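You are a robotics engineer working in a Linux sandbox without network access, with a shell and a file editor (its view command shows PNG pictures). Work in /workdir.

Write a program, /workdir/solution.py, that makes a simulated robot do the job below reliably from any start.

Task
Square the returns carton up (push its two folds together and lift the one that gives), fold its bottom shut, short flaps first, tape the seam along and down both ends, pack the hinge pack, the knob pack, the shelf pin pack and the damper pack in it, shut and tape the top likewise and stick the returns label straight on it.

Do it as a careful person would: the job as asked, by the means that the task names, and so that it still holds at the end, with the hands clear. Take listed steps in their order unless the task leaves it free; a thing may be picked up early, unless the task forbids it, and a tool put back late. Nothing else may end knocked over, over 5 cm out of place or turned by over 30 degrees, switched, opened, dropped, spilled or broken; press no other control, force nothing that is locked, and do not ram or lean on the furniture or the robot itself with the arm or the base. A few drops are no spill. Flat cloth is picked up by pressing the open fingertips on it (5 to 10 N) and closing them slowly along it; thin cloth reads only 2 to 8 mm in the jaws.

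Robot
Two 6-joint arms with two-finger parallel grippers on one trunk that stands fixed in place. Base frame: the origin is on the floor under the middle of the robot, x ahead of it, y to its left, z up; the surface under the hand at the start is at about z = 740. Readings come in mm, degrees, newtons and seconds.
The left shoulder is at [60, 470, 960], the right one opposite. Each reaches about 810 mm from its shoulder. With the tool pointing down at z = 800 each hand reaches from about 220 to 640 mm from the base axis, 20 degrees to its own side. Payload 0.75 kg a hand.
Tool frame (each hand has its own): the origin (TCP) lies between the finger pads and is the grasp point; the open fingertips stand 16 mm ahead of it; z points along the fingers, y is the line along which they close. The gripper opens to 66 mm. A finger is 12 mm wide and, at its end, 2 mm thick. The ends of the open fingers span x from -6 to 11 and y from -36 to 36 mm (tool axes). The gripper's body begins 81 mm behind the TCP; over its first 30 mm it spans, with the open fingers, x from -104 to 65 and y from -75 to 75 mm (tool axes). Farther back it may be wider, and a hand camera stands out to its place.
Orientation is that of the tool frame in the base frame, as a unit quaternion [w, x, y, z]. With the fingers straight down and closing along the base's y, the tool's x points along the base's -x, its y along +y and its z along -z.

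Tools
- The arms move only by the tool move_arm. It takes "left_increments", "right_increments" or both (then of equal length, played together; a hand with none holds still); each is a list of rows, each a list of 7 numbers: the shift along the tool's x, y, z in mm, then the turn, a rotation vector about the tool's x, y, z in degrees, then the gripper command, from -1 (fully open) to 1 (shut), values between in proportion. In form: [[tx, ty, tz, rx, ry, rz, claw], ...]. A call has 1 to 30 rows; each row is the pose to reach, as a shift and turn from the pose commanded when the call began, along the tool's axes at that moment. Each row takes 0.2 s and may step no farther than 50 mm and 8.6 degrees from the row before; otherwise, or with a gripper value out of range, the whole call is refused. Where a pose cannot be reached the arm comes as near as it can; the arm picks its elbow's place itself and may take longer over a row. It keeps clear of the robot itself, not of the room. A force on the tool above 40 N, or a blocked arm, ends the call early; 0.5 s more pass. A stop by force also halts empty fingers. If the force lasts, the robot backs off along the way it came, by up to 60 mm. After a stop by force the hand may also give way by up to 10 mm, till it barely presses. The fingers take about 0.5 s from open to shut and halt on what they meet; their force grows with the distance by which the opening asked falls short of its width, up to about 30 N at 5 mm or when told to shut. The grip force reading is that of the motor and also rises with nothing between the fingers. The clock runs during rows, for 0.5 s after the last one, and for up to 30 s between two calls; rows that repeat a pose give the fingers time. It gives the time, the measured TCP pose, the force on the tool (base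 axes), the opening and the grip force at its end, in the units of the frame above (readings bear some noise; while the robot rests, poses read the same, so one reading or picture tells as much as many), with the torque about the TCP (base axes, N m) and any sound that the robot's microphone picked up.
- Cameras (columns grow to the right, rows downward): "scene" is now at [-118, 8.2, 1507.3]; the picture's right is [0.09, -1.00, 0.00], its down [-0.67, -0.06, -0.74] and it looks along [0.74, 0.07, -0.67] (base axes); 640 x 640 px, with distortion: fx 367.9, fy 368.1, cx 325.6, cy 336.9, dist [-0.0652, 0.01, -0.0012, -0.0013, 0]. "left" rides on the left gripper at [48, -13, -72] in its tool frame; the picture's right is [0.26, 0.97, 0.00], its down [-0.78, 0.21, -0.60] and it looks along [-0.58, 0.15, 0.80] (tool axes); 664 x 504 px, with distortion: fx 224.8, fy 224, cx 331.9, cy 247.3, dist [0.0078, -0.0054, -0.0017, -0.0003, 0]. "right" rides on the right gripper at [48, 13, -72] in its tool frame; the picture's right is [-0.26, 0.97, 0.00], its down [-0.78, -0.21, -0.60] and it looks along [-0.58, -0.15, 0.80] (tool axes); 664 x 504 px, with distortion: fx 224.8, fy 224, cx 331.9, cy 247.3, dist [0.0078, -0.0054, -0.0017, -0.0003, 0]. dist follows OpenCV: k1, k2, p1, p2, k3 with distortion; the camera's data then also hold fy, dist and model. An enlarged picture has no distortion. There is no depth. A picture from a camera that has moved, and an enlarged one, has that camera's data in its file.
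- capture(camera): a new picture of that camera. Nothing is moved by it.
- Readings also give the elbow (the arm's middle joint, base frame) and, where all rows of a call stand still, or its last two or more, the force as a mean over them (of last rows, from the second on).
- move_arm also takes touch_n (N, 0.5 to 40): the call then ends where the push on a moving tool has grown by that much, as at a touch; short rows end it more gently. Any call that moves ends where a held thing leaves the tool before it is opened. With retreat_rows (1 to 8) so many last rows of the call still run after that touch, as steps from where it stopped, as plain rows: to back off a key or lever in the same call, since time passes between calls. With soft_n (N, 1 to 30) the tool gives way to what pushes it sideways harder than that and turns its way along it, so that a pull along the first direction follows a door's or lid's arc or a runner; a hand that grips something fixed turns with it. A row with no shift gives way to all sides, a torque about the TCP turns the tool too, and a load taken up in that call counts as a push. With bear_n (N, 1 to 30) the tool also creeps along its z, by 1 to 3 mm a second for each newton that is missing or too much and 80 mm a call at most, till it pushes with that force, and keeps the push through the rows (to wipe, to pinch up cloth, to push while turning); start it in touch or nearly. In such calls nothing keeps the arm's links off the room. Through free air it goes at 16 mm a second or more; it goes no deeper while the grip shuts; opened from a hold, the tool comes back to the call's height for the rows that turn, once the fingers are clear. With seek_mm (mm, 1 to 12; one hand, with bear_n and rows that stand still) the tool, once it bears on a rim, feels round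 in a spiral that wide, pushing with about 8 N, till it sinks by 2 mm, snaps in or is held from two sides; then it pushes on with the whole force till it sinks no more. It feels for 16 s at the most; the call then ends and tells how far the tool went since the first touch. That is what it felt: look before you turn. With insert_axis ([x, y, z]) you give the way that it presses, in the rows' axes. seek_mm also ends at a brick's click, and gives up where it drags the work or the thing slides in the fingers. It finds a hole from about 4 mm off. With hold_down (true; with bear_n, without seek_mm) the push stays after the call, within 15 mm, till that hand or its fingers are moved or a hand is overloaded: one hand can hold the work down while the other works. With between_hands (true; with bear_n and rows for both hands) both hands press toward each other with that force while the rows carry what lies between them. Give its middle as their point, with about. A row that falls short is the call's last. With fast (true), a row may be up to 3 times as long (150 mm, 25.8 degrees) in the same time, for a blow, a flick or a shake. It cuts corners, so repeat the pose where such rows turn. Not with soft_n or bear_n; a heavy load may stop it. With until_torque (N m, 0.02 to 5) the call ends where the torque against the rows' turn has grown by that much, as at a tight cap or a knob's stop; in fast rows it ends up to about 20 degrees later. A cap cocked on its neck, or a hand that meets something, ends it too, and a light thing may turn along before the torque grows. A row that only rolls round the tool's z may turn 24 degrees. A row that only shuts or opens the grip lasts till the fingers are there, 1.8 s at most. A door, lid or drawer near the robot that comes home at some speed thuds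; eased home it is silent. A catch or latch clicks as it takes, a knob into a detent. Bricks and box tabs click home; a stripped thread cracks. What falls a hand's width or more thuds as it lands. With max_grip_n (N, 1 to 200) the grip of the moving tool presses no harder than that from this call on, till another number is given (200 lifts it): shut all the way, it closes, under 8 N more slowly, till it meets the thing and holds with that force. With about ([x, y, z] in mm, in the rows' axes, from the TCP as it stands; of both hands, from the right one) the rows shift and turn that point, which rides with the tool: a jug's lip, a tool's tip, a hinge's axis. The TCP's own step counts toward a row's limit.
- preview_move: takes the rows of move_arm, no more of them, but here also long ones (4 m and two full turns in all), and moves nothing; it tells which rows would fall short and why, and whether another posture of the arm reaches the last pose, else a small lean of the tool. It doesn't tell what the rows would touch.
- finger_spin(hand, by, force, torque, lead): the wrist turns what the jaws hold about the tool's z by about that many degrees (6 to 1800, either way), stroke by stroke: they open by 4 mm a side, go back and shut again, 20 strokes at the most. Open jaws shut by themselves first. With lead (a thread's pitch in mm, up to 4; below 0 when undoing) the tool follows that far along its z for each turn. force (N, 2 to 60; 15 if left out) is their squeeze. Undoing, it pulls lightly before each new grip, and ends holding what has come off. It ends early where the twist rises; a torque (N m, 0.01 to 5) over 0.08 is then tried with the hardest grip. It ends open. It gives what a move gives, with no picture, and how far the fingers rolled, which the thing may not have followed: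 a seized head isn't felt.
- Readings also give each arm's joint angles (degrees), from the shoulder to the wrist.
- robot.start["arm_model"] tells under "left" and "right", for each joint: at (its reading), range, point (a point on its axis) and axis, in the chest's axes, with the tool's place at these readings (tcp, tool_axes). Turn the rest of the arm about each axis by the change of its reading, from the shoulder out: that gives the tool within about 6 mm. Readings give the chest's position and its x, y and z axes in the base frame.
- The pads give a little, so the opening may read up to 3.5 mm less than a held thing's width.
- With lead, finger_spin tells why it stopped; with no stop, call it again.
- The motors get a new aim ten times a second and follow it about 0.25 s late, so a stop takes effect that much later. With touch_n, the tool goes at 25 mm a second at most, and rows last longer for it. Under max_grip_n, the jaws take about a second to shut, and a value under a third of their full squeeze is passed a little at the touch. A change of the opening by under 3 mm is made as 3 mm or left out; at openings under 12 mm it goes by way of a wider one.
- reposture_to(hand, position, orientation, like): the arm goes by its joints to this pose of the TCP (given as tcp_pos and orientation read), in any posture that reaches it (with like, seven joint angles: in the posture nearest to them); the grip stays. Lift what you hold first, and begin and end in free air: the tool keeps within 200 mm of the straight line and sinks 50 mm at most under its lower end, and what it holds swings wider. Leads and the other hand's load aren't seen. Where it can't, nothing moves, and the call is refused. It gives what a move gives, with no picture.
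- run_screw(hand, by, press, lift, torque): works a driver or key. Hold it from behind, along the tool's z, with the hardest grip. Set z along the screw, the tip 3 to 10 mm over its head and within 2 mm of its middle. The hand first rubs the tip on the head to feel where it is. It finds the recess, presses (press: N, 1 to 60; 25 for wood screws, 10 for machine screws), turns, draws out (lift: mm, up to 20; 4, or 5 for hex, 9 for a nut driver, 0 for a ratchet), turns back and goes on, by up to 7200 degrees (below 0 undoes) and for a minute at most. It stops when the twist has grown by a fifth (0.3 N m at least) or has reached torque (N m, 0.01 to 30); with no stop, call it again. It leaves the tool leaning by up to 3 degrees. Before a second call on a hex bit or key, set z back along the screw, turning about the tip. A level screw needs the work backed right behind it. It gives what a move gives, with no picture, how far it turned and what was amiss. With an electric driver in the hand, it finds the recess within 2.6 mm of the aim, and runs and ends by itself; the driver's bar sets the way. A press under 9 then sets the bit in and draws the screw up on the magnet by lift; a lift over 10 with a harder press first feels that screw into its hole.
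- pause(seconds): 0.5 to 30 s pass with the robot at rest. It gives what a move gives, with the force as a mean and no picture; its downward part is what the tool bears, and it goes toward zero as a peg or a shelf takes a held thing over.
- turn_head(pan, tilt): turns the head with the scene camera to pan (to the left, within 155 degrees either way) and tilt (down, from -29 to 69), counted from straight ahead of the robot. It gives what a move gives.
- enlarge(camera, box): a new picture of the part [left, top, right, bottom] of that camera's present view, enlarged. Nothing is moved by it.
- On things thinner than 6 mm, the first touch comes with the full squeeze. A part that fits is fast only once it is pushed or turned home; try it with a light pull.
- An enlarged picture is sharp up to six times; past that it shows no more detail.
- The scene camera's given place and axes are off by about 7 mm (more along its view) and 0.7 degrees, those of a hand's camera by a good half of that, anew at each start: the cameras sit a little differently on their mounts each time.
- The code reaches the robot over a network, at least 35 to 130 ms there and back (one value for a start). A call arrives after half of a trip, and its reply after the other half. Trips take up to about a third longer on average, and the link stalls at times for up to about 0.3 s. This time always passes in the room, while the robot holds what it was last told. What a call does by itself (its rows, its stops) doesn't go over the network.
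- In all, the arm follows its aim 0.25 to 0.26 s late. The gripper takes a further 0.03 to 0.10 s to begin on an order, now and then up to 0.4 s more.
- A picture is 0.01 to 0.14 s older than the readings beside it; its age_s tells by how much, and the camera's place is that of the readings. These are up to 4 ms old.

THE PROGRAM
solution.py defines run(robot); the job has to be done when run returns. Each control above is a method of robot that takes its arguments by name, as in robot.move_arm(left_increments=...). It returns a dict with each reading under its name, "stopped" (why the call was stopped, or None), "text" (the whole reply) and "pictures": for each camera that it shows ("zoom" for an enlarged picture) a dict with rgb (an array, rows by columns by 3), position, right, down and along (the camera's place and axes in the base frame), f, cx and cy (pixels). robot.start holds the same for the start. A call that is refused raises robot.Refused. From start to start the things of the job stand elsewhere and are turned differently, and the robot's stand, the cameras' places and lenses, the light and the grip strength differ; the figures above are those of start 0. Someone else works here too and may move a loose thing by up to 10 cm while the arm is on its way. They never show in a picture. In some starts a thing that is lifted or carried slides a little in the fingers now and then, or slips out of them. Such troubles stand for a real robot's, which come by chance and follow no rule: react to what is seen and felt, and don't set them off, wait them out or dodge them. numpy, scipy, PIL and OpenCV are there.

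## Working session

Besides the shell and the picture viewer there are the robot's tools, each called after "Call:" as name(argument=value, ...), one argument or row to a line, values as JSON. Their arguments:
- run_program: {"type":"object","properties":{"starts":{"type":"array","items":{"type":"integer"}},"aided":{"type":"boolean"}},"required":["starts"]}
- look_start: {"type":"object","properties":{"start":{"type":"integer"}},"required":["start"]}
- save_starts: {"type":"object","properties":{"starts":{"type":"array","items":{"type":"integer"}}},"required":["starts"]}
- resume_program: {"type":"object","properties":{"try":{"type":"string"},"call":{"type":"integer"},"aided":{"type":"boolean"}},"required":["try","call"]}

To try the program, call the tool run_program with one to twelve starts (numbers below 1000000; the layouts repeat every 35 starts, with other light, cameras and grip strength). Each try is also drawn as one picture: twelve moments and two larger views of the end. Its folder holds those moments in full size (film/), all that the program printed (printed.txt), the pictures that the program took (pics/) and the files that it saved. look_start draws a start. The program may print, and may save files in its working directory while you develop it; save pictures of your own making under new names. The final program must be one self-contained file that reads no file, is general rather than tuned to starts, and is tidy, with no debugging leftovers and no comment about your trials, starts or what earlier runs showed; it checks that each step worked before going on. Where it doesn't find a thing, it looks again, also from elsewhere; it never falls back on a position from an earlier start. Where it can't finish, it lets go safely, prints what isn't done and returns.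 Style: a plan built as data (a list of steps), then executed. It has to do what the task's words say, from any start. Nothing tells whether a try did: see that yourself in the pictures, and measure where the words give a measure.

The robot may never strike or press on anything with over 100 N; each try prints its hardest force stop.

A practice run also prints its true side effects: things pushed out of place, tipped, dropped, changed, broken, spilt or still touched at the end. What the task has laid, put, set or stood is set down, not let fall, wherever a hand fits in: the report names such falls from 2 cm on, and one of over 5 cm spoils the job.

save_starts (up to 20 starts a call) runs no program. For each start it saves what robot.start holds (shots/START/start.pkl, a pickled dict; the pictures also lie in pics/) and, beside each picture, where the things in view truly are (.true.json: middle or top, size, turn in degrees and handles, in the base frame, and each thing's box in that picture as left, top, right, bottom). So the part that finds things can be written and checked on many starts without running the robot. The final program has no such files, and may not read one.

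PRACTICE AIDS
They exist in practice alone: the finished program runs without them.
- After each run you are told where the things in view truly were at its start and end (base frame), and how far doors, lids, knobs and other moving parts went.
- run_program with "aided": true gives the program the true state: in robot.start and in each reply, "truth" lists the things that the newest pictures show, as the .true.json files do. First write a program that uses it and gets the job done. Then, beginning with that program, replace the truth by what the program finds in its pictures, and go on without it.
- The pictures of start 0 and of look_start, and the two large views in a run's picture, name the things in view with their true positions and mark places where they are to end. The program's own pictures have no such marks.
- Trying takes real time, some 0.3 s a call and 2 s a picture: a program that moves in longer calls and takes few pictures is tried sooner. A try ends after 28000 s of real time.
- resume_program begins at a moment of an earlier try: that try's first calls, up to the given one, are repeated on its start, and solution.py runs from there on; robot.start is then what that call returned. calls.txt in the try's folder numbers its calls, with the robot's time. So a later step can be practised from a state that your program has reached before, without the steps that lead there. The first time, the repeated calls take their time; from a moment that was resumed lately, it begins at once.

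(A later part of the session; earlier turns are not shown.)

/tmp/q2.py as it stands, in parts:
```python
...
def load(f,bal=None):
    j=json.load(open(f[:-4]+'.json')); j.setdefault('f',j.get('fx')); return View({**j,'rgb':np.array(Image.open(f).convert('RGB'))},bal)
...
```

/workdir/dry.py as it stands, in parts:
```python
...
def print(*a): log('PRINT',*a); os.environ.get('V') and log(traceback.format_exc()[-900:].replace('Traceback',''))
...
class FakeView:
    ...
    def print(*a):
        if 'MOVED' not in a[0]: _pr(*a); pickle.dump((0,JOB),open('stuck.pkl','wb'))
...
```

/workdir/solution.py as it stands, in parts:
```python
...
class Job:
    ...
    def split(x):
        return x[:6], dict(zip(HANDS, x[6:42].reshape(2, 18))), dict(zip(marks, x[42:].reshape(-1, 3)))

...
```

```bash
cd /workdir && cat pics.py | head -30; sed -n 405,482p runs/100_start334/calls.txt | tr '\n' ';'; echo; python3 - <<'E'
import glob,json
for f in sorted(glob.glob('/workdir/runs/100_start334/pics/*.json'),key=lambda f:int(f.split('/')[-1].split('_')[0]))[-45:]:
    j=json.load(open(f)); print(f.split('/')[-1],[round(x) for x in j['position']],[round(x,2) for x in j['along']],{k:v for k,v in j.items() if k in('t','time')})
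E
sed -n 1690,1790p solution.py; sed -n 1825,1925p solution.py
```

```text
"""pics.py RUN START COLS WIDTH n n n ... (or a-b): the program's pictures side by side -> my/m.png"""
import sys,glob,cv2,numpy as np,os
run,start,cols,w=map(int,sys.argv[1:5]); ims=[]
fs=sorted(glob.glob(f'/workdir/runs/{run:03d}_start{start}/pics/*.png'))
for a in sys.argv[5:]:
    kind=''.join(c for c in a if c.isalpha()); a=''.join(c for c in a if not c.isalpha()); lo,hi=(a.split('-')*2)[:2]
    for f in fs:
        n=f.split('/')[-1]
        if int(lo)<=int(n.split('_')[0])<=int(hi) and n.split('_')[1].startswith(kind):
            im=cv2.imread(f); im=cv2.resize(im,(w,im.shape[0]*w//im.shape[1]),interpolation=cv2.INTER_AREA); M=np.zeros((w,w,3),np.uint8); M[:len(im)]=im[:w]
            cv2.putText(M,n[:-4],(4,18),0,.6,(0,255,255),2); ims.append(M)
ims+=[ims[0]*0]*(-len(ims)%cols)
cv2.imwrite(os.environ.get('O','/workdir/my/m.png'),np.vstack([np.hstack(ims[k:k+cols]) for k in range(0,len(ims),cols)]))
405 938.7 s move_arm;406 938.8 s enlarge;407 941.0 s move_arm;408 944.4 s move_arm;409 946.3 s move_arm;410 946.4 s enlarge;411 946.6 s capture;412 946.6 s capture;413 951.8 s move_arm;414 956.6 s move_arm;415 956.6 s enlarge;416 961.0 s move_arm;417 964.8 s move_arm;418 964.8 s capture;419 967.0 s move_arm;420 968.4 s move_arm;421 971.5 s move_arm;422 972.7 s move_arm;423 974.2 s pause;424 975.5 s move_arm;425 975.6 s enlarge;426 975.6 s capture;427 975.8 s enlarge;428 979.1 s move_arm;429 979.1 s enlarge;430 982.1 s move_arm;431 986.7 s move_arm;432 991.3 s move_arm;433 992.4 s move_arm;434 994.0 s move_arm;435 994.0 s enlarge;436 994.1 s capture;437 995.6 s move_arm;438 997.4 s move_arm;439 999.5 s move_arm;440 1002.1 s move_arm;441 1004.2 s move_arm;442 1004.3 s enlarge;443 1004.4 s capture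;444 1005.9 s move_arm;445 1007.2 s move_arm;446 1009.4 s move_arm;447 1011.5 s move_arm;448 1013.7 s move_arm;449 1019.7 s move_arm;450 1022.2 s move_arm;451 1024.8 s move_arm;452 1027.4 s move_arm;453 1029.9 s move_arm;454 1033.1 s move_arm;455 1035.5 s move_arm;456 1035.5 s enlarge;457 1035.6 s capture;458 1037.1 s move_arm;459 1038.8 s move_arm;460 1040.4 s move_arm;461 1042.3 s move_arm;462 1043.8 s move_arm;463 1045.2 s move_arm;464 1046.9 s move_arm;465 1050.5 s move_arm;466 1052.3 s move_arm;467 1058.2 s move_arm;468 1063.9 s move_arm;469 1066.9 s move_arm;470 1067.7 s reposture_to;471 1068.4 s reposture_to;472 1070.2 s move_arm;473 1073.2 s move_arm;474 1074.0 s reposture_to;475 1074.8 s reposture_to;476 1074.8 s enlarge;477 1080.1 s move_arm;478 1084.7 s move_arm;479 1089.3 s move_arm;480 1089.3 s capture;481 1095.3 s move_arm;482 1095.4 s enlarge;
413_zoom.json [-128, -14, 1493] [0.61, -0.11, -0.79] {}
422_zoom.json [-128, -14, 1493] [0.61, -0.11, -0.79] {}
423_left.json [366, 151, 979] [0.41, -0.48, -0.77] {}
424_right.json [345, -276, 973] [0.44, 0.44, -0.78] {}
427_zoom.json [-128, -14, 1493] [0.61, -0.11, -0.79] {}
435_zoom.json [-128, -14, 1493] [0.61, -0.11, -0.79] {}
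436_left.json [344, 166, 960] [-0.58, -0.6, -0.55] {}
437_right.json [326, -288, 956] [-0.57, 0.59, -0.57] {}
444_zoom.json [-128, -14, 1493] [0.61, -0.11, -0.79] {}
449_zoom.json [-128, -14, 1493] [0.61, -0.11, -0.79] {}
450_left.json [385, 166, 960] [0.14, -0.99, -0.1] {}
451_right.json [285, -293, 959] [0.03, 0.99, -0.13] {}
452_zoom.json [-128, -14, 1493] [0.61, -0.11, -0.79] {}
456_zoom.json [-128, -14, 1493] [0.61, -0.11, -0.79] {}
460_zoom.json [-128, -14, 1493] [0.61, -0.11, -0.79] {}
461_left.json [232, 82, 873] [0.59, -0.75, -0.3] {}
462_right.json [479, -377, 869] [-0.35, 0.87, -0.36] {}
466_zoom.json [-128, -14, 1493] [0.61, -0.11, -0.79] {}
469_right.json [342, -663, 929] [-0.17, 0.1, -0.98] {}
476_zoom.json [-128, -14, 1493] [0.61, -0.11, -0.79] {}
477_right.json [339, -661, 971] [-0.17, 0.09, -0.98] {}
478_zoom.json [-128, -14, 1493] [0.61, -0.11, -0.79] {}
480_zoom.json [-128, -14, 1493] [0.61, -0.11, -0.79] {}
486_zoom.json [-128, -14, 1493] [0.61, -0.11, -0.79] {}
487_right.json [521, -350, 1014] [0.49, 0.73, -0.48] {}
493_zoom.json [-128, -14, 1493] [0.61, -0.11, -0.79] {}
494_right.json [392, -258, 1110] [0.69, 0.6, -0.4] {}
508_zoom.json [-128, -14, 1493] [0.61, -0.11, -0.79] {}
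509_right.json [15, -2, 939] [0.87, 0.49, -0.02] {}
529_zoom.json [-128, -14, 1493] [0.61, -0.11, -0.79] {}
533_right.json [542, -329, 910] [-0.4, 0.67, -0.63] {}
535_zoom.json [-128, -14, 1493] [0.61, -0.11, -0.79] {}
537_right.json [400, -655, 928] [-0.21, 0.01, -0.98] {}
539_zoom.json [-128, -14, 1493] [0.61, -0.11, -0.79] {}
541_right.json [401, -655, 929] [-0.21, 0.01, -0.98] {}
549_zoom.json [-128, -14, 1493] [0.61, -0.11, -0.79] {}
550_right.json [398, -653, 970] [-0.21, -0.0, -0.98] {}
558_zoom.json [-128, -14, 1493] [0.61, -0.11, -0.79] {}
561_right.json [335, -662, 928] [-0.17, 0.09, -0.98] {}
565_zoom.json [-128, -14, 1493] [0.61, -0.11, -0.79] {}
566_zoom.json [-128, -14, 1493] [0.61, -0.11, -0.79] {}
569_zoom.json [-128, -14, 1493] [0.61, -0.11, -0.79] {}
576_zoom.json [-128, -14, 1493] [0.61, -0.11, -0.79] {}
589_zoom.json [-128, -14, 1493] [0.61, -0.11, -0.79] {}
590_zoom.json [-128, -14, 1493] [0.61, -0.11, -0.79] {}
    job.see_carton(job.carton.but(upper=FOLDS[4]), hands=HANDS)
    if height > TOP + 14:
        raise Trouble("the long flaps do not go flat")


# ---------------------------------------------------------------------- tape

GRIP_POINT = vec(3, 0, 4)  # where the gun's handle lies between the pads
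GUN_SPACE = vec(460, -620, TABLE)  # with its roll about here, the right hand can grip the gun however it is turned


def gun_hold(lean):
    """The tool's pose in the gun's frame, leaning back along the handle."""
    return placing(GRIP_POINT, (-182, HANDLE_AT[1], -8), leaning(lean) @ turn(180 * Z))


def roomiest(rig, choices, way):
    """The first choice with which the right hand's way to the gun is clear, or else the clearest; and its room."""
    rooms = [min(rig.room_for("right", way(choice), ["table", "tape gun"], 44), 10) for choice in choices]
    return choices[np.argmax(rooms)], max(rooms)


def best_hold(rig, gun):
    """The hold by which the gun is best lifted from this pose, and the room that it leaves."""
    return roomiest(rig, [gun_hold(lean) for lean in (28, 36, 44, 20)], lambda hold: [gun @ hold + 120 * Z, gun @ hold])


def free_gun(job):
    """Finds the gun; where its handle cannot be gripped, the fingertips first slide it into the open by its roll."""
    rig = job.rig
    for _ in range(4):
        rig.travel("right", REST)
        gun = job.find("tape gun")
        if best_hold(rig, gun)[1] > 3:
            return gun
        top = gun @ (ROLL_AT + 24 * Z)
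        shift, heading = (GUN_SPACE - top) * (1, 1, 0), angle_of(*(top - rig.right.shoulder)[:2])
        touches = [placing(TIP, top, turn((heading + aside) * Z) @ leaning(lean))
                   for lean in (0, 15, -15, 25, 35, 45, 50) for aside in (0, 35, -35)]
        ways = [(touch, touch + shift * min(length / norm(shift), 1)) for length in (120, 50) for touch in touches]
        drag(rig, 44, 9, right=roomiest(rig, ways, lambda way: [way[0] + 50 * Z, *way, way[1] + 60 * Z])[0])
    raise Trouble("the tape gun's handle cannot be got at")


def see_gun(job):
    """Finds the gun on the table, at last from right over its handle; gives the hold by which it can be taken."""
    rig, gun = job.rig, free_gun(job)
    for _ in range(3):
        hold = best_hold(rig, gun)[0]
        rig.travel("right", gun @ hold + 80 * Z, [gun @ hold], opening=44)
        above, expected = rig.right.target, gun
        gun = job.find("tape gun", rig.look("right"))
        if apart(gun, expected) < 30 and apart(rig.right.target, above) < 1:
            return hold
    raise Trouble("the tape gun is not where it seems to be")


def take_gun(job):
    """Lifts the gun by its handle, lets it settle in the fingers and sees how it then lies there."""
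    rig, hold = job.rig, see_gun(job)
    grasp, job.gun_home = job.places["tape gun"] @ hold, job.gun_home or job.places["tape gun"]
    rig.move(speed=80, dwell=1, right=[grasp + 60 * Z, grasp])
    rig.grip(right=0)
    if abs(rig.width("right") - HANDLE[1]) > 6:
        raise Trouble("the right hand has missed the tape gun's handle")
    job.note_held("right", "tape gun", hold)
    rig.move(speed=80, dwell=3, right=grasp + 120 * Z)
    rig.grip(15, right=0)
    rig.call("pause", seconds=1)
    rig.grip(right=0)
    see_gun_in_hand(job)


def see_gun_in_hand(job):
    """Finds how the gun lies in the fingers, where its weight turns it."""
    rig, hold = job.rig, gun_hold(48)
    views = [rig.look(at=rig.right.pose @ hold.inverse @ ROLL_AT, span=450), rig.look("right")]

    def sights(change):
        gun = rig.right.pose @ hold.nudged(change).inverse
        return [(view, moved(gun, shape), colour) for view in views
                for shape, colour in ((GUN_SHAPE, "warm"), (GUN_REDS, "red"))]

    change, edges, _ = fit_outlines(sights, (6, 1, 5, 1.5, 12, 4), (40, 24, 12, 6, 3))
    if edges < 50:
        raise Trouble("the tape gun does not lie in the hand as it should")
    job.note_held("right", "tape gun", hold.nudged(change))


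def put_gun_back(job):
    """Lays the gun down where it was taken from."""
    rig, home = job.rig, job.gun_home
    pose = home @ (gun_hold(35) - 8 * X)  # the gun slides forward as it lies down
    rig.travel("right", pose + 110 * Z, [pose])
    rig.move(speed=60, right=[pose + 45 * Z, pose])
    job.note_empty("right")
    rig.move(right=pose)
    rig.grip(right=44)
    job.note("tape gun", home)
    rig.move(right=pose + 90 * Z)

            rig.move(speed=40, right=roller(job, *places[k], force, y, pry))
            silent -= {k} if "rip" in rig.heard else set()
        if not silent:
            break
    return pry


def run_gun(job):
    """Rolls the tape up the far end, along the seam and down the near end, while the left hand holds the flaps."""
    rig, pose = job.rig, job.carton.pose
    end, top, tail = END + ROLLER, TOP + ROLLER, 7 if job.packed else -2
    on_seam = pose @ placing(TIP, (-76, 0, TOP), leaning(38))
    beside = pose @ placing(TIP, (-40, 60, TOP), axes((.5, -.87, -1.05), x=Z))
    rig.travel("left", on_seam + 75 * Z, [on_seam], opening=OPEN)
    job.check_carton()
    rig.move(speed=60, dwell=1, left=Press(on_seam, -16 * Z))
    if (pose.inverse @ rig.left.pose @ TIP)[2] > TOP + 10:
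        raise Trouble("the flaps do not go flat")
    job.note_carton(job.carton.but(upper=90))

    rig.travel("right", roller(job, end + 35, 30, 98), [roller(job, 0, top, 75), roller(job, -end, 0, 38)])
    rig.move(left=Press(on_seam, pose.R @ (2, 0, -20)))
    stroke(job, vec((end, tail, 110), (end, 42, 106)), -7 * X, -3)
    rig.move(speed=60, right=[roller(job, end + 6, 44, 104), roller(job, end + 6, top + 12, 94)],
             left=Press(on_seam, -18 * Z))
    stroke(job, np.linspace((114, top, 80), (34, top, 78), 3), -9 * Z, 3)

    rig.move(speed=80, left=[on_seam, on_seam + pose.R @ (-20, 0, 50)])
    rig.travel("left", beside + 50 * Z, [beside], opening=0)
    rig.move(speed=60, left=[beside, Press(beside, -18 * Z)])
    level = (pose.inverse @ rig.right.target @ job.held["right"][1].inverse).p[2]
    stroke(job, np.linspace((34, level, 78), (-116, level, 66), 4), -9 * Z, 3, pressing=True)
    rig.move(speed=60, right=[roller(job, -116, level + 8, 62), roller(job, -end - 12, level + 8, 40)],
             left=Press(beside, pose.R @ (-2, 0, -18)))
    pry = stroke(job, vec((-end, 33, 24), (-end, tail, 27)), 7 * X, 2)

    rig.heard = ""
    for tilt in (40, 46, 51, 56, 61):  # tips the blade into the tape
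        if "snap" not in rig.heard:
            rig.move(speed=50, right=roller(job, -END - max(ROLLER, 29 * sin(tilt - 24.4)), tail, tilt, 6 * X, 2, pry))
    rig.move(speed=50, right=roller(job, -end - 10, tail, 50), left=Press(beside, -18 * Z))
    rig.move(speed=80, right=[roller(job, -end - 45, 10, 56), roller(job, -end - 45, 60, 60, y=-170)])
    rig.move(left=[beside, beside + pose.R @ (0, 40, 60)])


def bare_part(job):
    """The part of the seam or of its ends that the tape doesn't cover, if any."""
    rig, pose = job.rig, job.see_carton().pose
    tails = {end: [(end * END, y, z) for z in range(22, 48, 5) for y in (-7, 7)] for end in ENDS.values()}
    near = rig.last_view
    rig.travel("right", pose @ Pose((190, -30, 60), axes((-.2, .3, -1), x=X)), opening=44)
    parts = (("seam", near, SEAM), ("near end", near, tails[-1]), ("far end", rig.look("right"), tails[1]))
    return next((part for part, view, points in parts if view.shows("tape", pose @ points).mean() < .85), None)


def tape(job):
    """Tapes the seam along and down both ends, and leaves the gun in its place."""
    if not job.again or bare_part(job):
        take_gun(job)
        job.see_carton()
        run_gun(job)
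        put_gun_back(job)
        part = bare_part(job)
        if part:
            raise Trouble(f"the tape does not cover the {part}")
    for _ in range(3):
        see_gun(job)
        if apart(job.places["tape gun"] @ Pose(ROLL_AT), job.gun_home @ Pose(ROLL_AT)) < 35:
            return
        take_gun(job)
        put_gun_back(job)
    raise Trouble("the tape gun does not stay in its place")


# --------------------------------------------------------------------- label

def laying(label, hold):
    """The hand that holds a label: over the place where it goes, at that place, and clear of it again."""
    return [label @ (hold + shift) for shift in ((28, 0, 85), (0, 0, 0), (-110, 0, 45))]


def dabbing(label, pitch):
    """Open fingertips that press a label down at its far end, in its middle and at its near end."""
    def at(x, height, force):
        return Press(label @ placing(TIP, (x, 0, height), from_end(1, pitch, 180)), -force * Z)

    dab = [(15, 0), (2, 0), (0, 12), (2, 0), (15, 0)]
    return [at(40, 40, 0), *(at(x, *step) for x in (40, 0, -40) for step in dab), at(-40, 50, 0)]


def label_ways(job):
    """The ways to bring the label to the carton: hand, hold, its poses at the feeder, goal, the other hand's poses."""
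    rig, source = job.rig, job.places["label"]
    for hand, skew, pitch, side in product(HANDS, (0, 20), (27, 33, 40), (1, -1)):
        end = ENDS[hand]
        R = turn(skew * end * Z) @ axes((cos(pitch), 0, -sin(pitch)), x=side * end * Y)
        hold = placing((3, 0, 9), -48 * X, R)
        way = [source @ (hold + shift) for shift in ((-35, 0, 15), (-20, 0, 0), (0, 0, 0), (-100, 0, 50))]
        for flap in (FAR, NEAR) if rig.room_for(hand, way, ["label"], 34) > 6 else ():
            goal = job.carton.pose @ Pose((0, 42 * flap, TOP), turn((90 + 90 * end) * Z))
            if rig.room_for(hand, laying(goal, hold), ["carton"], 0) > 6:
```

```bash
cd /workdir && python3 pics.py 100 334 4 400 466-477 508-561; grep -n "def clear_hands" -A42 solution.py; grep -n "    def travel" -A75 solution.py
```

```text
2018:def clear_hands(job):
2019-    """Puts down what the hands hold and takes the arms out of the way."""
2020-    rig = job.rig
2021-    if any(arm.effort.any() for arm in rig.arms.values()):
2022-        rig.move(speed=40, left=rig.left.goal, right=rig.right.goal)  # both stop pressing at once
2023-    for hand, arm in rig.arms.items():
2024-        name, hold = job.held.get(hand, (None, None))
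2025-        if name != "label" and rig.width(hand) < 10:
2026-            job.note_empty(hand)
2027-        if hand not in job.held and rig.clearance(hand, arm.goal)[0] < 25:
2028-            opening = max(arm.opening, min(rig.width(hand) + 14, OPEN))
2029-            for back, up in ((40, 25), (40, 0), (15, 40)):
2030-                with suppress(Unreachable):
2031-                    rig.move(speed=80, opening=opening, **{hand: arm.target - back * arm.target.R[:, 2] + up * Z})
2032-                    break
2033-    for hand, (name, hold) in list(job.held.items()):
2034-        if name == "tape gun":
2035-            put_gun_back(job)
2036-        elif name in PACKS:
2037-            rig.travel(hand, job.places[name] @ hold + 60 * Z)
2038-            set_down(job, hand, job.places[name])
2039-    for hand in HANDS:
2040-        rig.travel(hand, REST)
2041-        rig.relax(hand)
2042-
2043-
2044-def look_again(job):
2045-    """Finds the things anew, as they may have slipped or been moved; a pack may have fallen into the carton."""
2046-    if not job.spots:
2047-        return
2048-    carton = job.carton
2049-    if carton.lying:
2050-        job.see_carton(carton, carton.but(corner=FLAT), carton.but(corner=50), Carton(job.spots["bench"]))
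2051-    else:
2052-        job.see_carton(carton, *(carton.but(upper=folds) for folds in FOLDS))
2053-    is_open = job.carton.lower and len(job.packed) < len(PACKS)
2054-    for name in ["tape gun", *PACKS]:
2055-        if name not in job.packed and not (is_open and name in PACKS and is_in_carton(job, name)):
2056-            job.find(name)
2057-
2058-
2059-def closing(end):
2060-    """The steps that shut and tape the end of the carton that is up."""
866:    def travel(self, hand, goal, then=(), opening=None):
867-        """Takes a hand through free air to a posture, or to a pose from which it can follow `then`."""
868-        arm = self.arms[hand]
869-        end = goal if isinstance(goal, np.ndarray) else self.posture_for(hand, [goal, *then])
870-        other = self.arms[other_hand(hand)]
871-        if not other.effort.any() and self.clearance(hand, end, ignore=self.obstacles)[0] < 10:
872-            self.move(speed=200, **{other.name: self.route(other.name, REST)})
873-        if np.abs(end - arm.goal).max() > .05 or opening not in (None, arm.opening):
874-            self.move(speed=200, opening=opening, **{hand: self.route(hand, end)})
875-
876-    def rest(self):
877-        """Takes both arms out of the scene camera's way."""
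878-        for hand in HANDS:
879-            self.travel(hand, REST)
880-
881-    # Looking
882-
883-    def look(self, camera="scene", at=None, span=500):
884-        """A new view; with `at`, of the scene camera enlarged to show `span` mm around that place."""
885-        if at is None:
886-            view = View(self.call("capture", camera=camera)["pictures"][camera])
887-        else:
888-            whole = self.overview
889-            size = len(whole.value)
890-            half = min(span / 2 * whole.lens[0, 0] / (whole.pose.inverse @ at)[2], size / 2)
891-            middle = np.clip(whole.pixels(at), half, size - half)
892-            box = [int(edge) for edge in np.r_[middle - half, middle + half]]
893-            view = View(self.call("enlarge", camera=camera, box=box)["pictures"]["zoom"], whole.balance)
894-        if camera == "scene":
895-            view.pose = view.told.nudged(self.head_error)
896-            self.overview = view if at is None else self.overview
897-        elif self.arms[camera].camera:
898-            view.pose = self.arms[camera].pose @ self.arms[camera].camera
899-        self.last_view = view
900-        return view
901-
902-
903-def resample(rows, times, new_times):
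904-    return np.column_stack([np.interp(new_times, times, column) for column in np.transpose(rows)])
905-
906-
907-def eased(rows):
908-    """Shares of a way that takes this many rows at full speed, with a gentle start and stop."""
909-    speeds = np.r_[.5, np.ones(int(np.ceil(max(rows - 1.3, 0)))), .55, .25]
910-    return np.cumsum(speeds) / speeds.sum()
911-
912-
913-# ------------------------------------------------------------ knowing things
914-
915-TABLE_PARTS = [(vec(430, 130, TABLE), 760), (vec(430, -380, TABLE), 900)]  # middle, span
916-OUTLOOKS = {  # postures from which a hand's camera sees the table, with the joints well apart
917-    "left": [(68, 1, 126, -100, 17, -79), (59, 6, 91, -4, 60, -129), (29, 37, 71, 52, 76, -127),
918-             (-6, -6, 146, 64, 73, -140), (12, -6, 140, 76, 44, -69), (-15, -28, 141, 73, 77, 149)],
919-    "right": [(-40, -28, 124, 53, 80, 140), (6, 16, 94, 25, 77, -14), (-41, -9, 130, 43, 91, -119),
920-              (65, 7, 80, -18, 92, -123), (41, -30, 158, -74, 24, -15), (34, 24, 75, -5, 97, -13)],
921-}
922-
923-
924-class Job:
925-    """The robot and what is known of the things on the table."""
926-
927-    def __init__(self, robot):
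928-        self.rig = Rig(robot)
929-        self.carton = None
930-        self.places = {}  # the poses of the other things
931-        self.held = {}  # for a hand: the thing in it, and the tool's pose in that thing's frame
932-        self.parked = set()  # the packs that have been put aside
933-        self.packed = {}  # the poses of the packs in the carton, in its frame
934-        self.pile_heights = {}  # how high each of them is
935-        self.label_goal = None  # where the label goes, and the poses that press it on
936-        self.gun_home = None  # where the tape gun was first taken from
937-        self.spots = {}  # where the carton is worked on
938-        self.again = False  # whether the present step has been tried before
939-
940-    def note(self, name, pose):
941-        self.places[name] = pose
```

View /workdir/my/m.png

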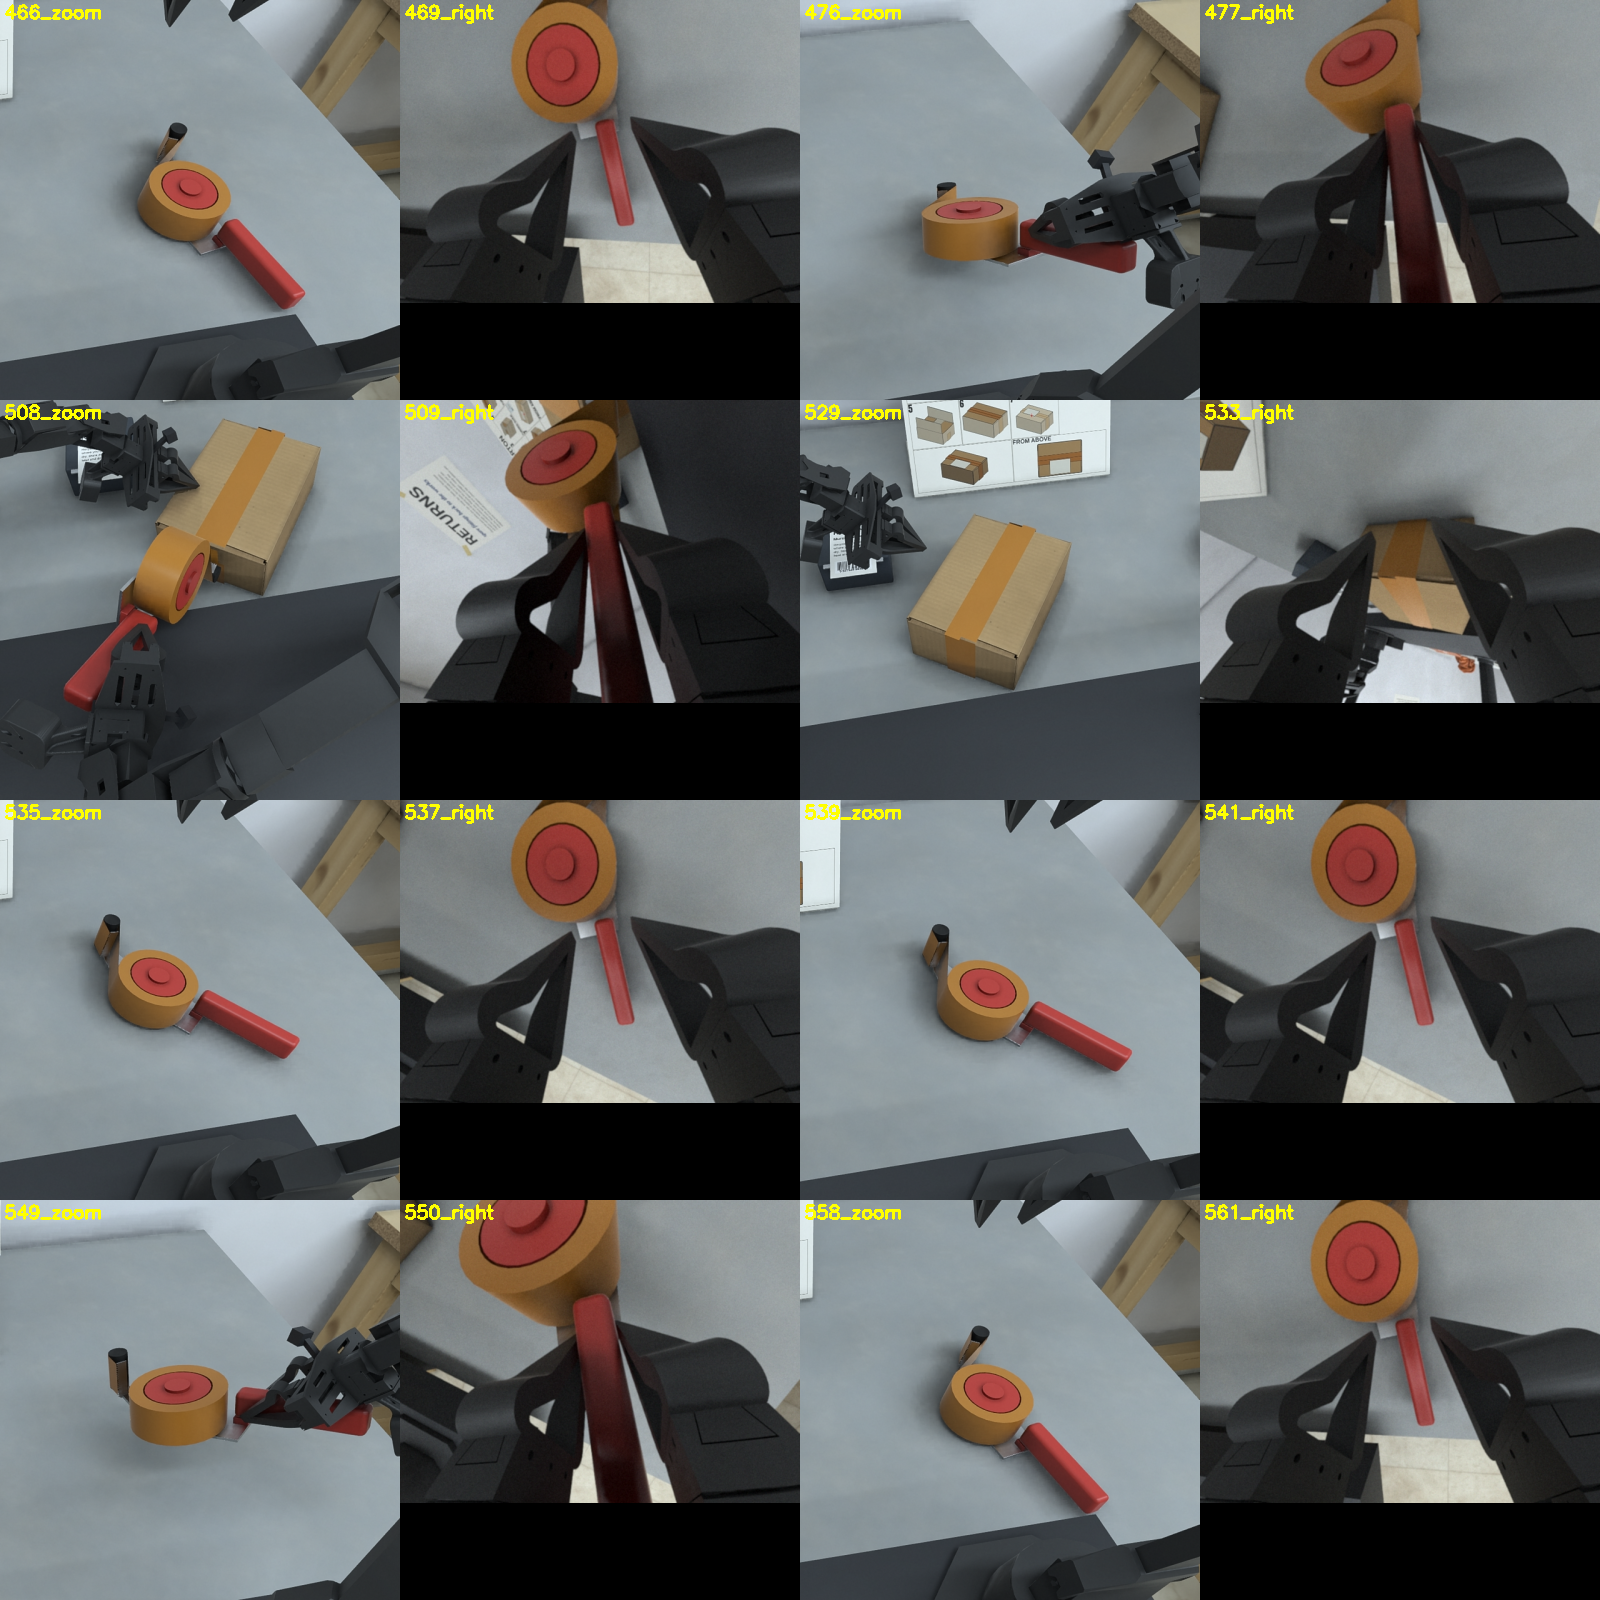

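```bash
cd /workdir && cat build.py; ls dev | tail -20; cat dev/r303*.py | head -90
```

```text
"""build.py            -> final solution
   build.py EXP [RUN:start:MARK[:UNTIL] ...] -> development solution"""
import sys,glob,base64,zlib,pickletools,os
src='\n\n'.join(open(f).read() for f in sorted(glob.glob('/workdir/prog/*.py')))
if len(sys.argv)>1:
    state=[]
    for a in sys.argv[2:]:
        r=a.split(':'); d=glob.glob(f'/workdir/runs/{int(r[0]):03d}_start{r[1]}')[0]
        raw=open(f'{d}/mark_{r[2]}.pkl','rb').read(); state.append((base64.b64encode(zlib.compress(raw)),int(r[3]) if len(r)>3 else 99))
        print('try',d.split('/')[-1],'call',next(a for o,a,_ in pickletools.genops(raw) if o.name.startswith('BININT')))
    src+=open('/workdir/dev/harness.py').read()+f'\nSTATE={state!r}\nUNTIL={os.environ.get("U",99)}\n'+''.join(open(f'/workdir/dev/{e}.py').read() for e in sys.argv[1].split('+'))
compile(src,'solution.py','exec')
open(os.environ.get('OUT','/workdir/solution.py'),'w').write(src)
r303.py
r303b.py
r303c.py
s1.py
s2.py
s3.py
short.py
sw.py
t0.py
t1.py
t2.py
t3.py
t4.py
t5.py
t6.py
t7.py
u1.py
v_draw.py
x.py
x1.py
_exp = experiment
def experiment(job, rig):
    SPY.n = 461
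    for h in HANDS: rig.relax(h)
    rig.right.opening = rig.width('right'); rig.left.opening = rig.width('left')
    job.gun_home = job.places['tape gun']; job.packed = {n: Pose((0, 0, -30)) for n in PACKS}
    job.see_carton(Carton(job.spots['taping'], 92, vec(52, 90, 52, 90), 90))
    job.find('tape gun')
    for k, hold in enumerate(LIFTING_HOLDS + SLIDING_HOLDS):
        way = gun_way(job, hold); P = rig.right.nominal(rig.right.aim); room = rig.room_for('right', way, ['table', 'tape gun'], 44)
        try: qs = [rig.posture_for('right', way[i:]) for i in range(len(way))]
        except Unreachable: log(k, 'unreachable'); continue
        steps = [P.inverse @ rig.right.nominal(q) for q in qs]
        r = SPY.robot.preview_move(right_increments=[np.r_[s.p, turn_of(s.R), -.33].tolist() for s in steps]); SPY.n += 1
        log('hold', k, f'room {room:.0f}', r['text'][:330].replace('\n', ' | '))
    job.step = [t for t, *_ in PLAN].index('tape the top')
    _exp(job, rig)
ATTEMPTS = 3
def experiment(job, rig):
    SPY.n = 461
    for h in HANDS: rig.relax(h)
    rig.right.opening = rig.width('right'); rig.left.opening = rig.width('left')
    job.gun_home = job.places['tape gun']; job.packed = {n: Pose((0, 0, -30)) for n in PACKS}
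    job.see_carton(Carton(job.spots['taping'], 92, vec(52, 90, 52, 90), 90))
    _dr = drag
    def dr(rig, *a, **k): w = k['right']; log('   DRAG', w[0].p, w[1].p, w[0].R[:, 2]); _dr(rig, *a, **k)
    globals()['drag'] = dr
    end, top = END + ROLLER, TOP + ROLLER
    def drop(job, back, share):
        take_gun(job)
        if job.again: return put_gun_back(job)
        arm = rig.right
        if back:
            rig.travel('right', roller(job, -end - 45, 60, 60, y=-170)); pose = job.gun_home @ (gun_hold(35) - 8 * X)
            q = rig.posture_for('right', [pose + 110 * Z, pose])
        else: q = rig.posture_for('right', [roller(job, end + 35, 30, 98), roller(job, 0, top, 75), roller(job, -end, 0, 38)])
        way = np.array([arm.goal, *rig.route('right', q)]); s = np.r_[0, np.cumsum(np.abs(np.diff(way, axis=0)).max(1))]
        rig.move(speed=200, right=list(resample(way, s / s[-1], np.linspace(0, share, 8)[1:])))
        rig.grip(right=60); rig.call('pause', seconds=1.5); rig.grip(right=0); pic(f'drop{back}{share}', (400, -480, 760), 900); tr('red tape gun')
        raise Trouble('DROPPED')
    for back, share in ((0, .5), (1, .8), (1, .6), (0, .38), (1, .4), (0, .62), (0, .75), (1, .2)):
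        log(f'--- {back} {share} #{SPY.n}')
        if not carry_out(job, 'drop', drop, back, share): return log('GAVE UP')
    rig.rest(); job.find('tape gun'); tr('red tape gun')
ATTEMPTS = 3
def experiment(job, rig):
    SPY.n = 461
    for h in HANDS: rig.relax(h)
    rig.right.opening = rig.width('right'); rig.left.opening = rig.width('left')
    job.gun_home = job.places['tape gun']; job.packed = {n: Pose((0, 0, -30)) for n in PACKS}
    job.see_carton(Carton(job.spots['taping'], 92, vec(52, 90, 52, 90), 90))
    _dr = drag
    def dr(rig, *a, **k): w = k['right']; log('   DRAG', w[0].p, w[1].p, w[0].R[:, 2]); _dr(rig, *a, **k)
    globals()['drag'] = dr
    home = job.gun_home
    def lay(job, x, y, yaw):
        take_gun(job)
        if job.again: return put_gun_back(job)
        G = Pose((x, y, 769), turn(yaw * Z)) @ Pose((141.5, -50, 0)); out = unit((G @ ROLL_AT - rig.right.shoulder) * (1, 1, 0))
        job.gun_home = G
        try: put_gun_back(job)
        finally: job.gun_home = home
        rig.travel('right', REST); top = job.find('tape gun') @ (ROLL_AT + 24 * Z)
        if x > 450:
            T = [placing(TIP, top, turn((angle_of(*out[:2]) + a) * Z) @ leaning(l)) for l in (15, 25, 35) for a in (0, 35, -35)]
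            drag(rig, 44, 9, right=roomiest(rig, [(t, t + 110 * out) for t in T], lambda w: [w[0] + 50 * Z, *w, w[1] + 60 * Z])[0])
        rig.travel('right', REST); pic(f'lay{x}_{yaw}', (450, -550, 760), 900); tr('red tape gun')
        raise Trouble('LAID')
    for place in ((505, -600, 70), (490, -700, 45), (345, -560, 10), (440, -520, -8), (370, -680, -40)):
        log(f'--- {place} #{SPY.n}')
        if not carry_out(job, 'lay', lay, *place): return log('GAVE UP')
    rig.rest(); job.find('tape gun'); tr('red tape gun')
```

```bash
cd /workdir && sed -n 740,865p solution.py; sed -n 940,975p solution.py; grep -n "STAND\|stand\"" solution.py | head; grep -n "^HANDLE\|^ROLL\|^GUN" solution.py; grep -n "def set_down" -A22 solution.py
```

```text
    def move(self, speed=150, dwell=0, opening=None, **paths):
        """Takes one or both hands through waypoints, in step with each other.

        A waypoint is a Pose or a Press, reached on a straight line, or a posture, reached by the joints.
        """
        paths = {hand: path if isinstance(path, list) else [path] for hand, path in paths.items()}
        states = {hand: [np.r_[self.arms[hand].goal, self.arms[hand].effort]] for hand in paths}
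        for k in range(max(map(len, paths.values()))):
            legs = {hand: self.leg(self.arms[hand], states[hand][-1], path[min(k, len(path) - 1)])
                    for hand, path in paths.items()}
            shares = np.linspace(0, 1, max(map(len, legs.values())))[1:]
            for hand, leg in legs.items():
                states[hand] += list(resample(leg, np.linspace(0, 1, len(leg)), shares))
        states = {hand: np.array(way) for hand, way in states.items()}
        clock = np.r_[0, np.cumsum(np.max([self.rows_for(self.arms[hand], way, speed)
                                           for hand, way in states.items()], axis=0))]
        calls = int(clock[-1] / (26 - dwell)) + 1
        for k in range(calls):
            times = clock[-1] / calls * (k + eased(clock[-1] / calls))
            rows = {hand: [self.aim_for(self.arms[hand], state) for state in resample(way, clock, times)]
                    for hand, way in states.items()}
            self.play({hand: aims + aims[-1:] * dwell * (k == calls - 1) for hand, aims in rows.items()}, opening)

    @staticmethod
    def leg(arm, state, waypoint):
        """Postures and pressing torques, side by side, from a state to a waypoint."""
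        if isinstance(waypoint, np.ndarray):
            way = np.linspace(state[:6], waypoint, int(np.abs(waypoint - state[:6]).max() / 2) + 2)
        else:
            way = arm.track(state[:6], [waypoint])
        effort = arm.torques(way[-1], waypoint.force, waypoint.at) if isinstance(waypoint, Press) else np.zeros(6)
        return np.hstack([way, np.linspace(state[6:], effort, len(way))])

    @staticmethod
    def rows_for(arm, states, speed):
        """How many rows of 0.2 s each step between states is to take."""
        aims = states[:, :6] + states[:, 6:] / STIFFNESS
        places, _, links = arm.chain(aims)
        turned = norm(turn_of(links[-1][:-1].transpose(0, 2, 1) @ links[-1][1:]))
        return np.max([norm(np.diff(places[-1], axis=0)) / min(speed / 5, 32), turned / min(speed / 12, 6.2),
                       np.abs(np.diff(aims, axis=0)).max(1) / 12], axis=0) + 1e-6

    @staticmethod
    def aim_for(arm, state):
        """The motor aim that brings the joints to a state against weight and friction."""
        arm.drift = np.clip(arm.drift + np.clip((state[:6] - arm.goal) / .15, -1.2, 1.2), -1, 1)
        arm.goal, arm.effort = state[:6], state[6:]
        aim = arm.goal - arm.lag(arm.goal, arm.drift) + arm.effort / STIFFNESS
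        return np.clip(aim, LIMITS[:, 0] + .5, LIMITS[:, 1] - .5)

    def grip(self, force=200, **openings):
        """Sets the opening of one or both hands."""
        if all((self.arms[hand].opening, self.arms[hand].squeeze) == (openings[hand], force) for hand in openings):
            return
        for hand, opening in openings.items():
            self.arms[hand].opening, self.arms[hand].squeeze = opening, force
        self.play({hand: [self.arms[hand].aim] * 3 for hand in openings}, max_grip_n=force)

    # Keeping clear

    def clearance(self, hand, postures, ignore=(), opening=None, carried=None):
        """For each posture, the least distance of the arm from the obstacles and from the other arm."""
        centres, radii = self.arms[hand].balls(postures, opening, carried)
        gaps = [box_distance(box, centres) for name, boxes in self.obstacles.items() if name not in ignore
                for box in boxes]
        for other in self.arms.values():
            if other.name != hand and other.name not in ignore:
                others, other_radii = other.balls(other.goal)
                gaps.append((norm(centres[:, :, None] - others[0]) - other_radii).min(-1) - 10)
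        return (np.min(gaps, axis=0) - radii).min(-1)

    def way_is_clear(self, hand, corners, margin=28):
        """Whether a way through postures keeps a margin, or near its ends as much as they have."""
        way = np.vstack([np.linspace(a, b, int(np.abs(b - a).max() / 3) + 2) for a, b in zip(corners, corners[1:])])
        centres = self.arms[hand].balls(way)[0]
        gone = np.r_[0, np.cumsum(norm(np.diff(centres, axis=0)).max(1))]
        gaps = self.clearance(hand, way)
        needed = np.minimum(gaps[0] - 2 + .1 * gone, gaps[-1] - 2 + .1 * (gone[-1] - gone))
        return np.all(gaps > np.minimum(needed, margin))

    def route(self, hand, end):
        """Postures that lead an arm clear of everything to the posture `end`."""
        arm = self.arms[hand]

        def raised(q, height, back):
            pose = arm.pose_at(q)
            above = arm.postures(pose + height * (Z - back * pose.R[:, 2]))
            near = [p for p in above if np.abs(p - q).max() < 70]
            return near[0] if near else np.clip(q - vec(0, height / 8, 0, 0, 0, 0), *(LIMITS + (4, -4)).T)

        start = arm.goal
        vias = [[]] + [[raised(start, height, first), raised(end, height, last)]
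                       for height, first, last in product((50, 100, 170, 250), (0, .4), (0, .4))]
        for spread in np.repeat((10, 20, 30, 45), 100):
            pair = [q + spread * self.chance.normal((-.4, -.6, 0, 0, 0, 0), (.8, .7, .7, 1, 1, 1))
                    for q in (start, end)]
            vias.append([np.clip(q, *(LIMITS + (4, -4)).T) for q in pair])
        for via in vias:
            if self.way_is_clear(hand, [start, *via, end]):
                return [*via, end]
        raise Unreachable(f"the {hand} arm has no clear way to {arm.pose_at(end).p.round()}")

    def posture_for(self, hand, poses):
        """A posture at the first pose from which the arm can go on through the others."""
        arm = self.arms[hand]
        for q in sorted(arm.postures(poses[0]), key=lambda q: abs(q[3]) + .3 * np.abs(q - arm.goal).max()):
            try:
                arm.track(q, poses[1:])
                return q
            except Unreachable:
                continue
        raise Unreachable(f"the {hand} hand cannot work at {poses[-1].p.round()}")

    def room_for(self, hand, poses, ignore=(), opening=None, carried=None):
        """The least distance from the obstacles of a hand that follows these poses; very low if it cannot."""
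        arm = self.arms[hand]
        if not all(arm.postures(pose, self.reserve) for pose in poses[::-1]):
            return -np.inf
        try:
            way = arm.track(self.posture_for(hand, poses), poses[1:])
        except Unreachable:
            return -np.inf
        if len(way) > 1 and np.abs(way[:, 4]).min() < 7:  # the wrist would be straight, where it spins
            return -np.inf
        return self.clearance(hand, way, HANDS + tuple(ignore), opening, carried).min()

    def note(self, name, pose):
        self.places[name] = pose
        self.rig.obstacles[name] = [(pose @ Pose(middle), size) for middle, size in BULKS[name]]
        return pose

    def note_carton(self, carton):
        self.carton, self.rig.obstacles["carton"] = carton, carton.plates
        for name, pose in self.packed.items():
            self.note(name, carton.pose @ pose)
        return carton

    def note_held(self, hand, name, hold):
        arm, (weight, middle, balls) = self.rig.arms[hand], LOADS[name]
        self.held[hand] = name, hold
        arm.load, arm.carried = (weight, hold.inverse @ middle), np.c_[hold.inverse @ balls[:, :3], balls[:, 3]]
        if name != "label":
            self.rig.obstacles.pop(name, None)

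    def note_empty(self, hand):
        self.held.pop(hand, None)
        self.rig.arms[hand].load, self.rig.arms[hand].carried = None, NOTHING

    def views(self, near, span):
        """Views, made as they are asked for: of a place, with the arms out of the way, and from the hands."""
        rig = self.rig
        yield rig.look(at=near, span=span)
        rig.rest()
        for middle, width in [(near, 1.3 * span)] + TABLE_PARTS:
            yield rig.look(at=middle, span=width)
        for hand in sorted(set(HANDS) - set(self.held)):
            for posture in OUTLOOKS[hand]:
                rig.travel(hand, vec(*posture))
                yield rig.look(hand)
            rig.travel(hand, REST)

    def find(self, name, *views):
566:    "stand": [(Pose((-117, 0, 773)), (600, 1240, 116))] + [(Pose((40, y, 880)), (190, 170, 200)) for y in (470, -470)],
1520:        raise Trouble("the carton does not stand")
551:ROLLER, ROLL = 12.0, 54.3  # radii
552:ROLL_AT, HANDLE_AT, HANDLE = vec(-105, 58.3, 0), vec(-230, 31.5, 0), vec(129.4, 20.4, 30.6)
553:GUN_SHAPE = [np.vstack([block(HANDLE_AT, HANDLE - 5 * (1 - e)) for e in np.eye(3)]), drum(ROLL_AT, ROLL, 48)]
554:GUN_REDS = [GUN_SHAPE[0], drum(ROLL_AT + 24 * Z, 37, 1)]  # the handle and the roll's core
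555:GUN_LEVEL = TABLE + 29
1698:GUN_SPACE = vec(460, -620, TABLE)  # with its roll about here, the right hand can grip the gun however it is turned
1218:def set_down(job, hand, goal):
1219-    """Lowers the held pack on to its goal, lets go and rises again."""
1220-    rig, (name, hold) = job.rig, job.held[hand]
1221-    over, down = rig.arms[hand].target, goal @ hold
1222-    rig.move(speed=110, dwell=1, **{hand: [down + 30 * Z, down + 2 * Z]})
1223-    job.note_empty(hand)
1224-    rig.grip(**{hand: pack_opening(name)})
1225-    job.note(name, goal)
1226-    rig.move(**{hand: [down + 30 * Z, over]})
1227-
1228-
1229-def footprint(name, pose):
1230-    """Points all over a pack that lies in this pose."""
1231-    return pose @ LOADS[name][2][:, :3]
1232-
1233-
1234-def work_area(job):
1235-    """The room that the carton and the low parts of the hands will need."""
1236-    return [(job.spots["bench"] + TABLE * Z, (290, 225, 200)), (job.spots["taping"] + TABLE * Z, (310, 240, 200)),
1237-            (job.spots["turning"] @ Pose((100, 0, TABLE)), (560, 380, 200))]
1238-
1239-
1240-def others_than(job, name):
```

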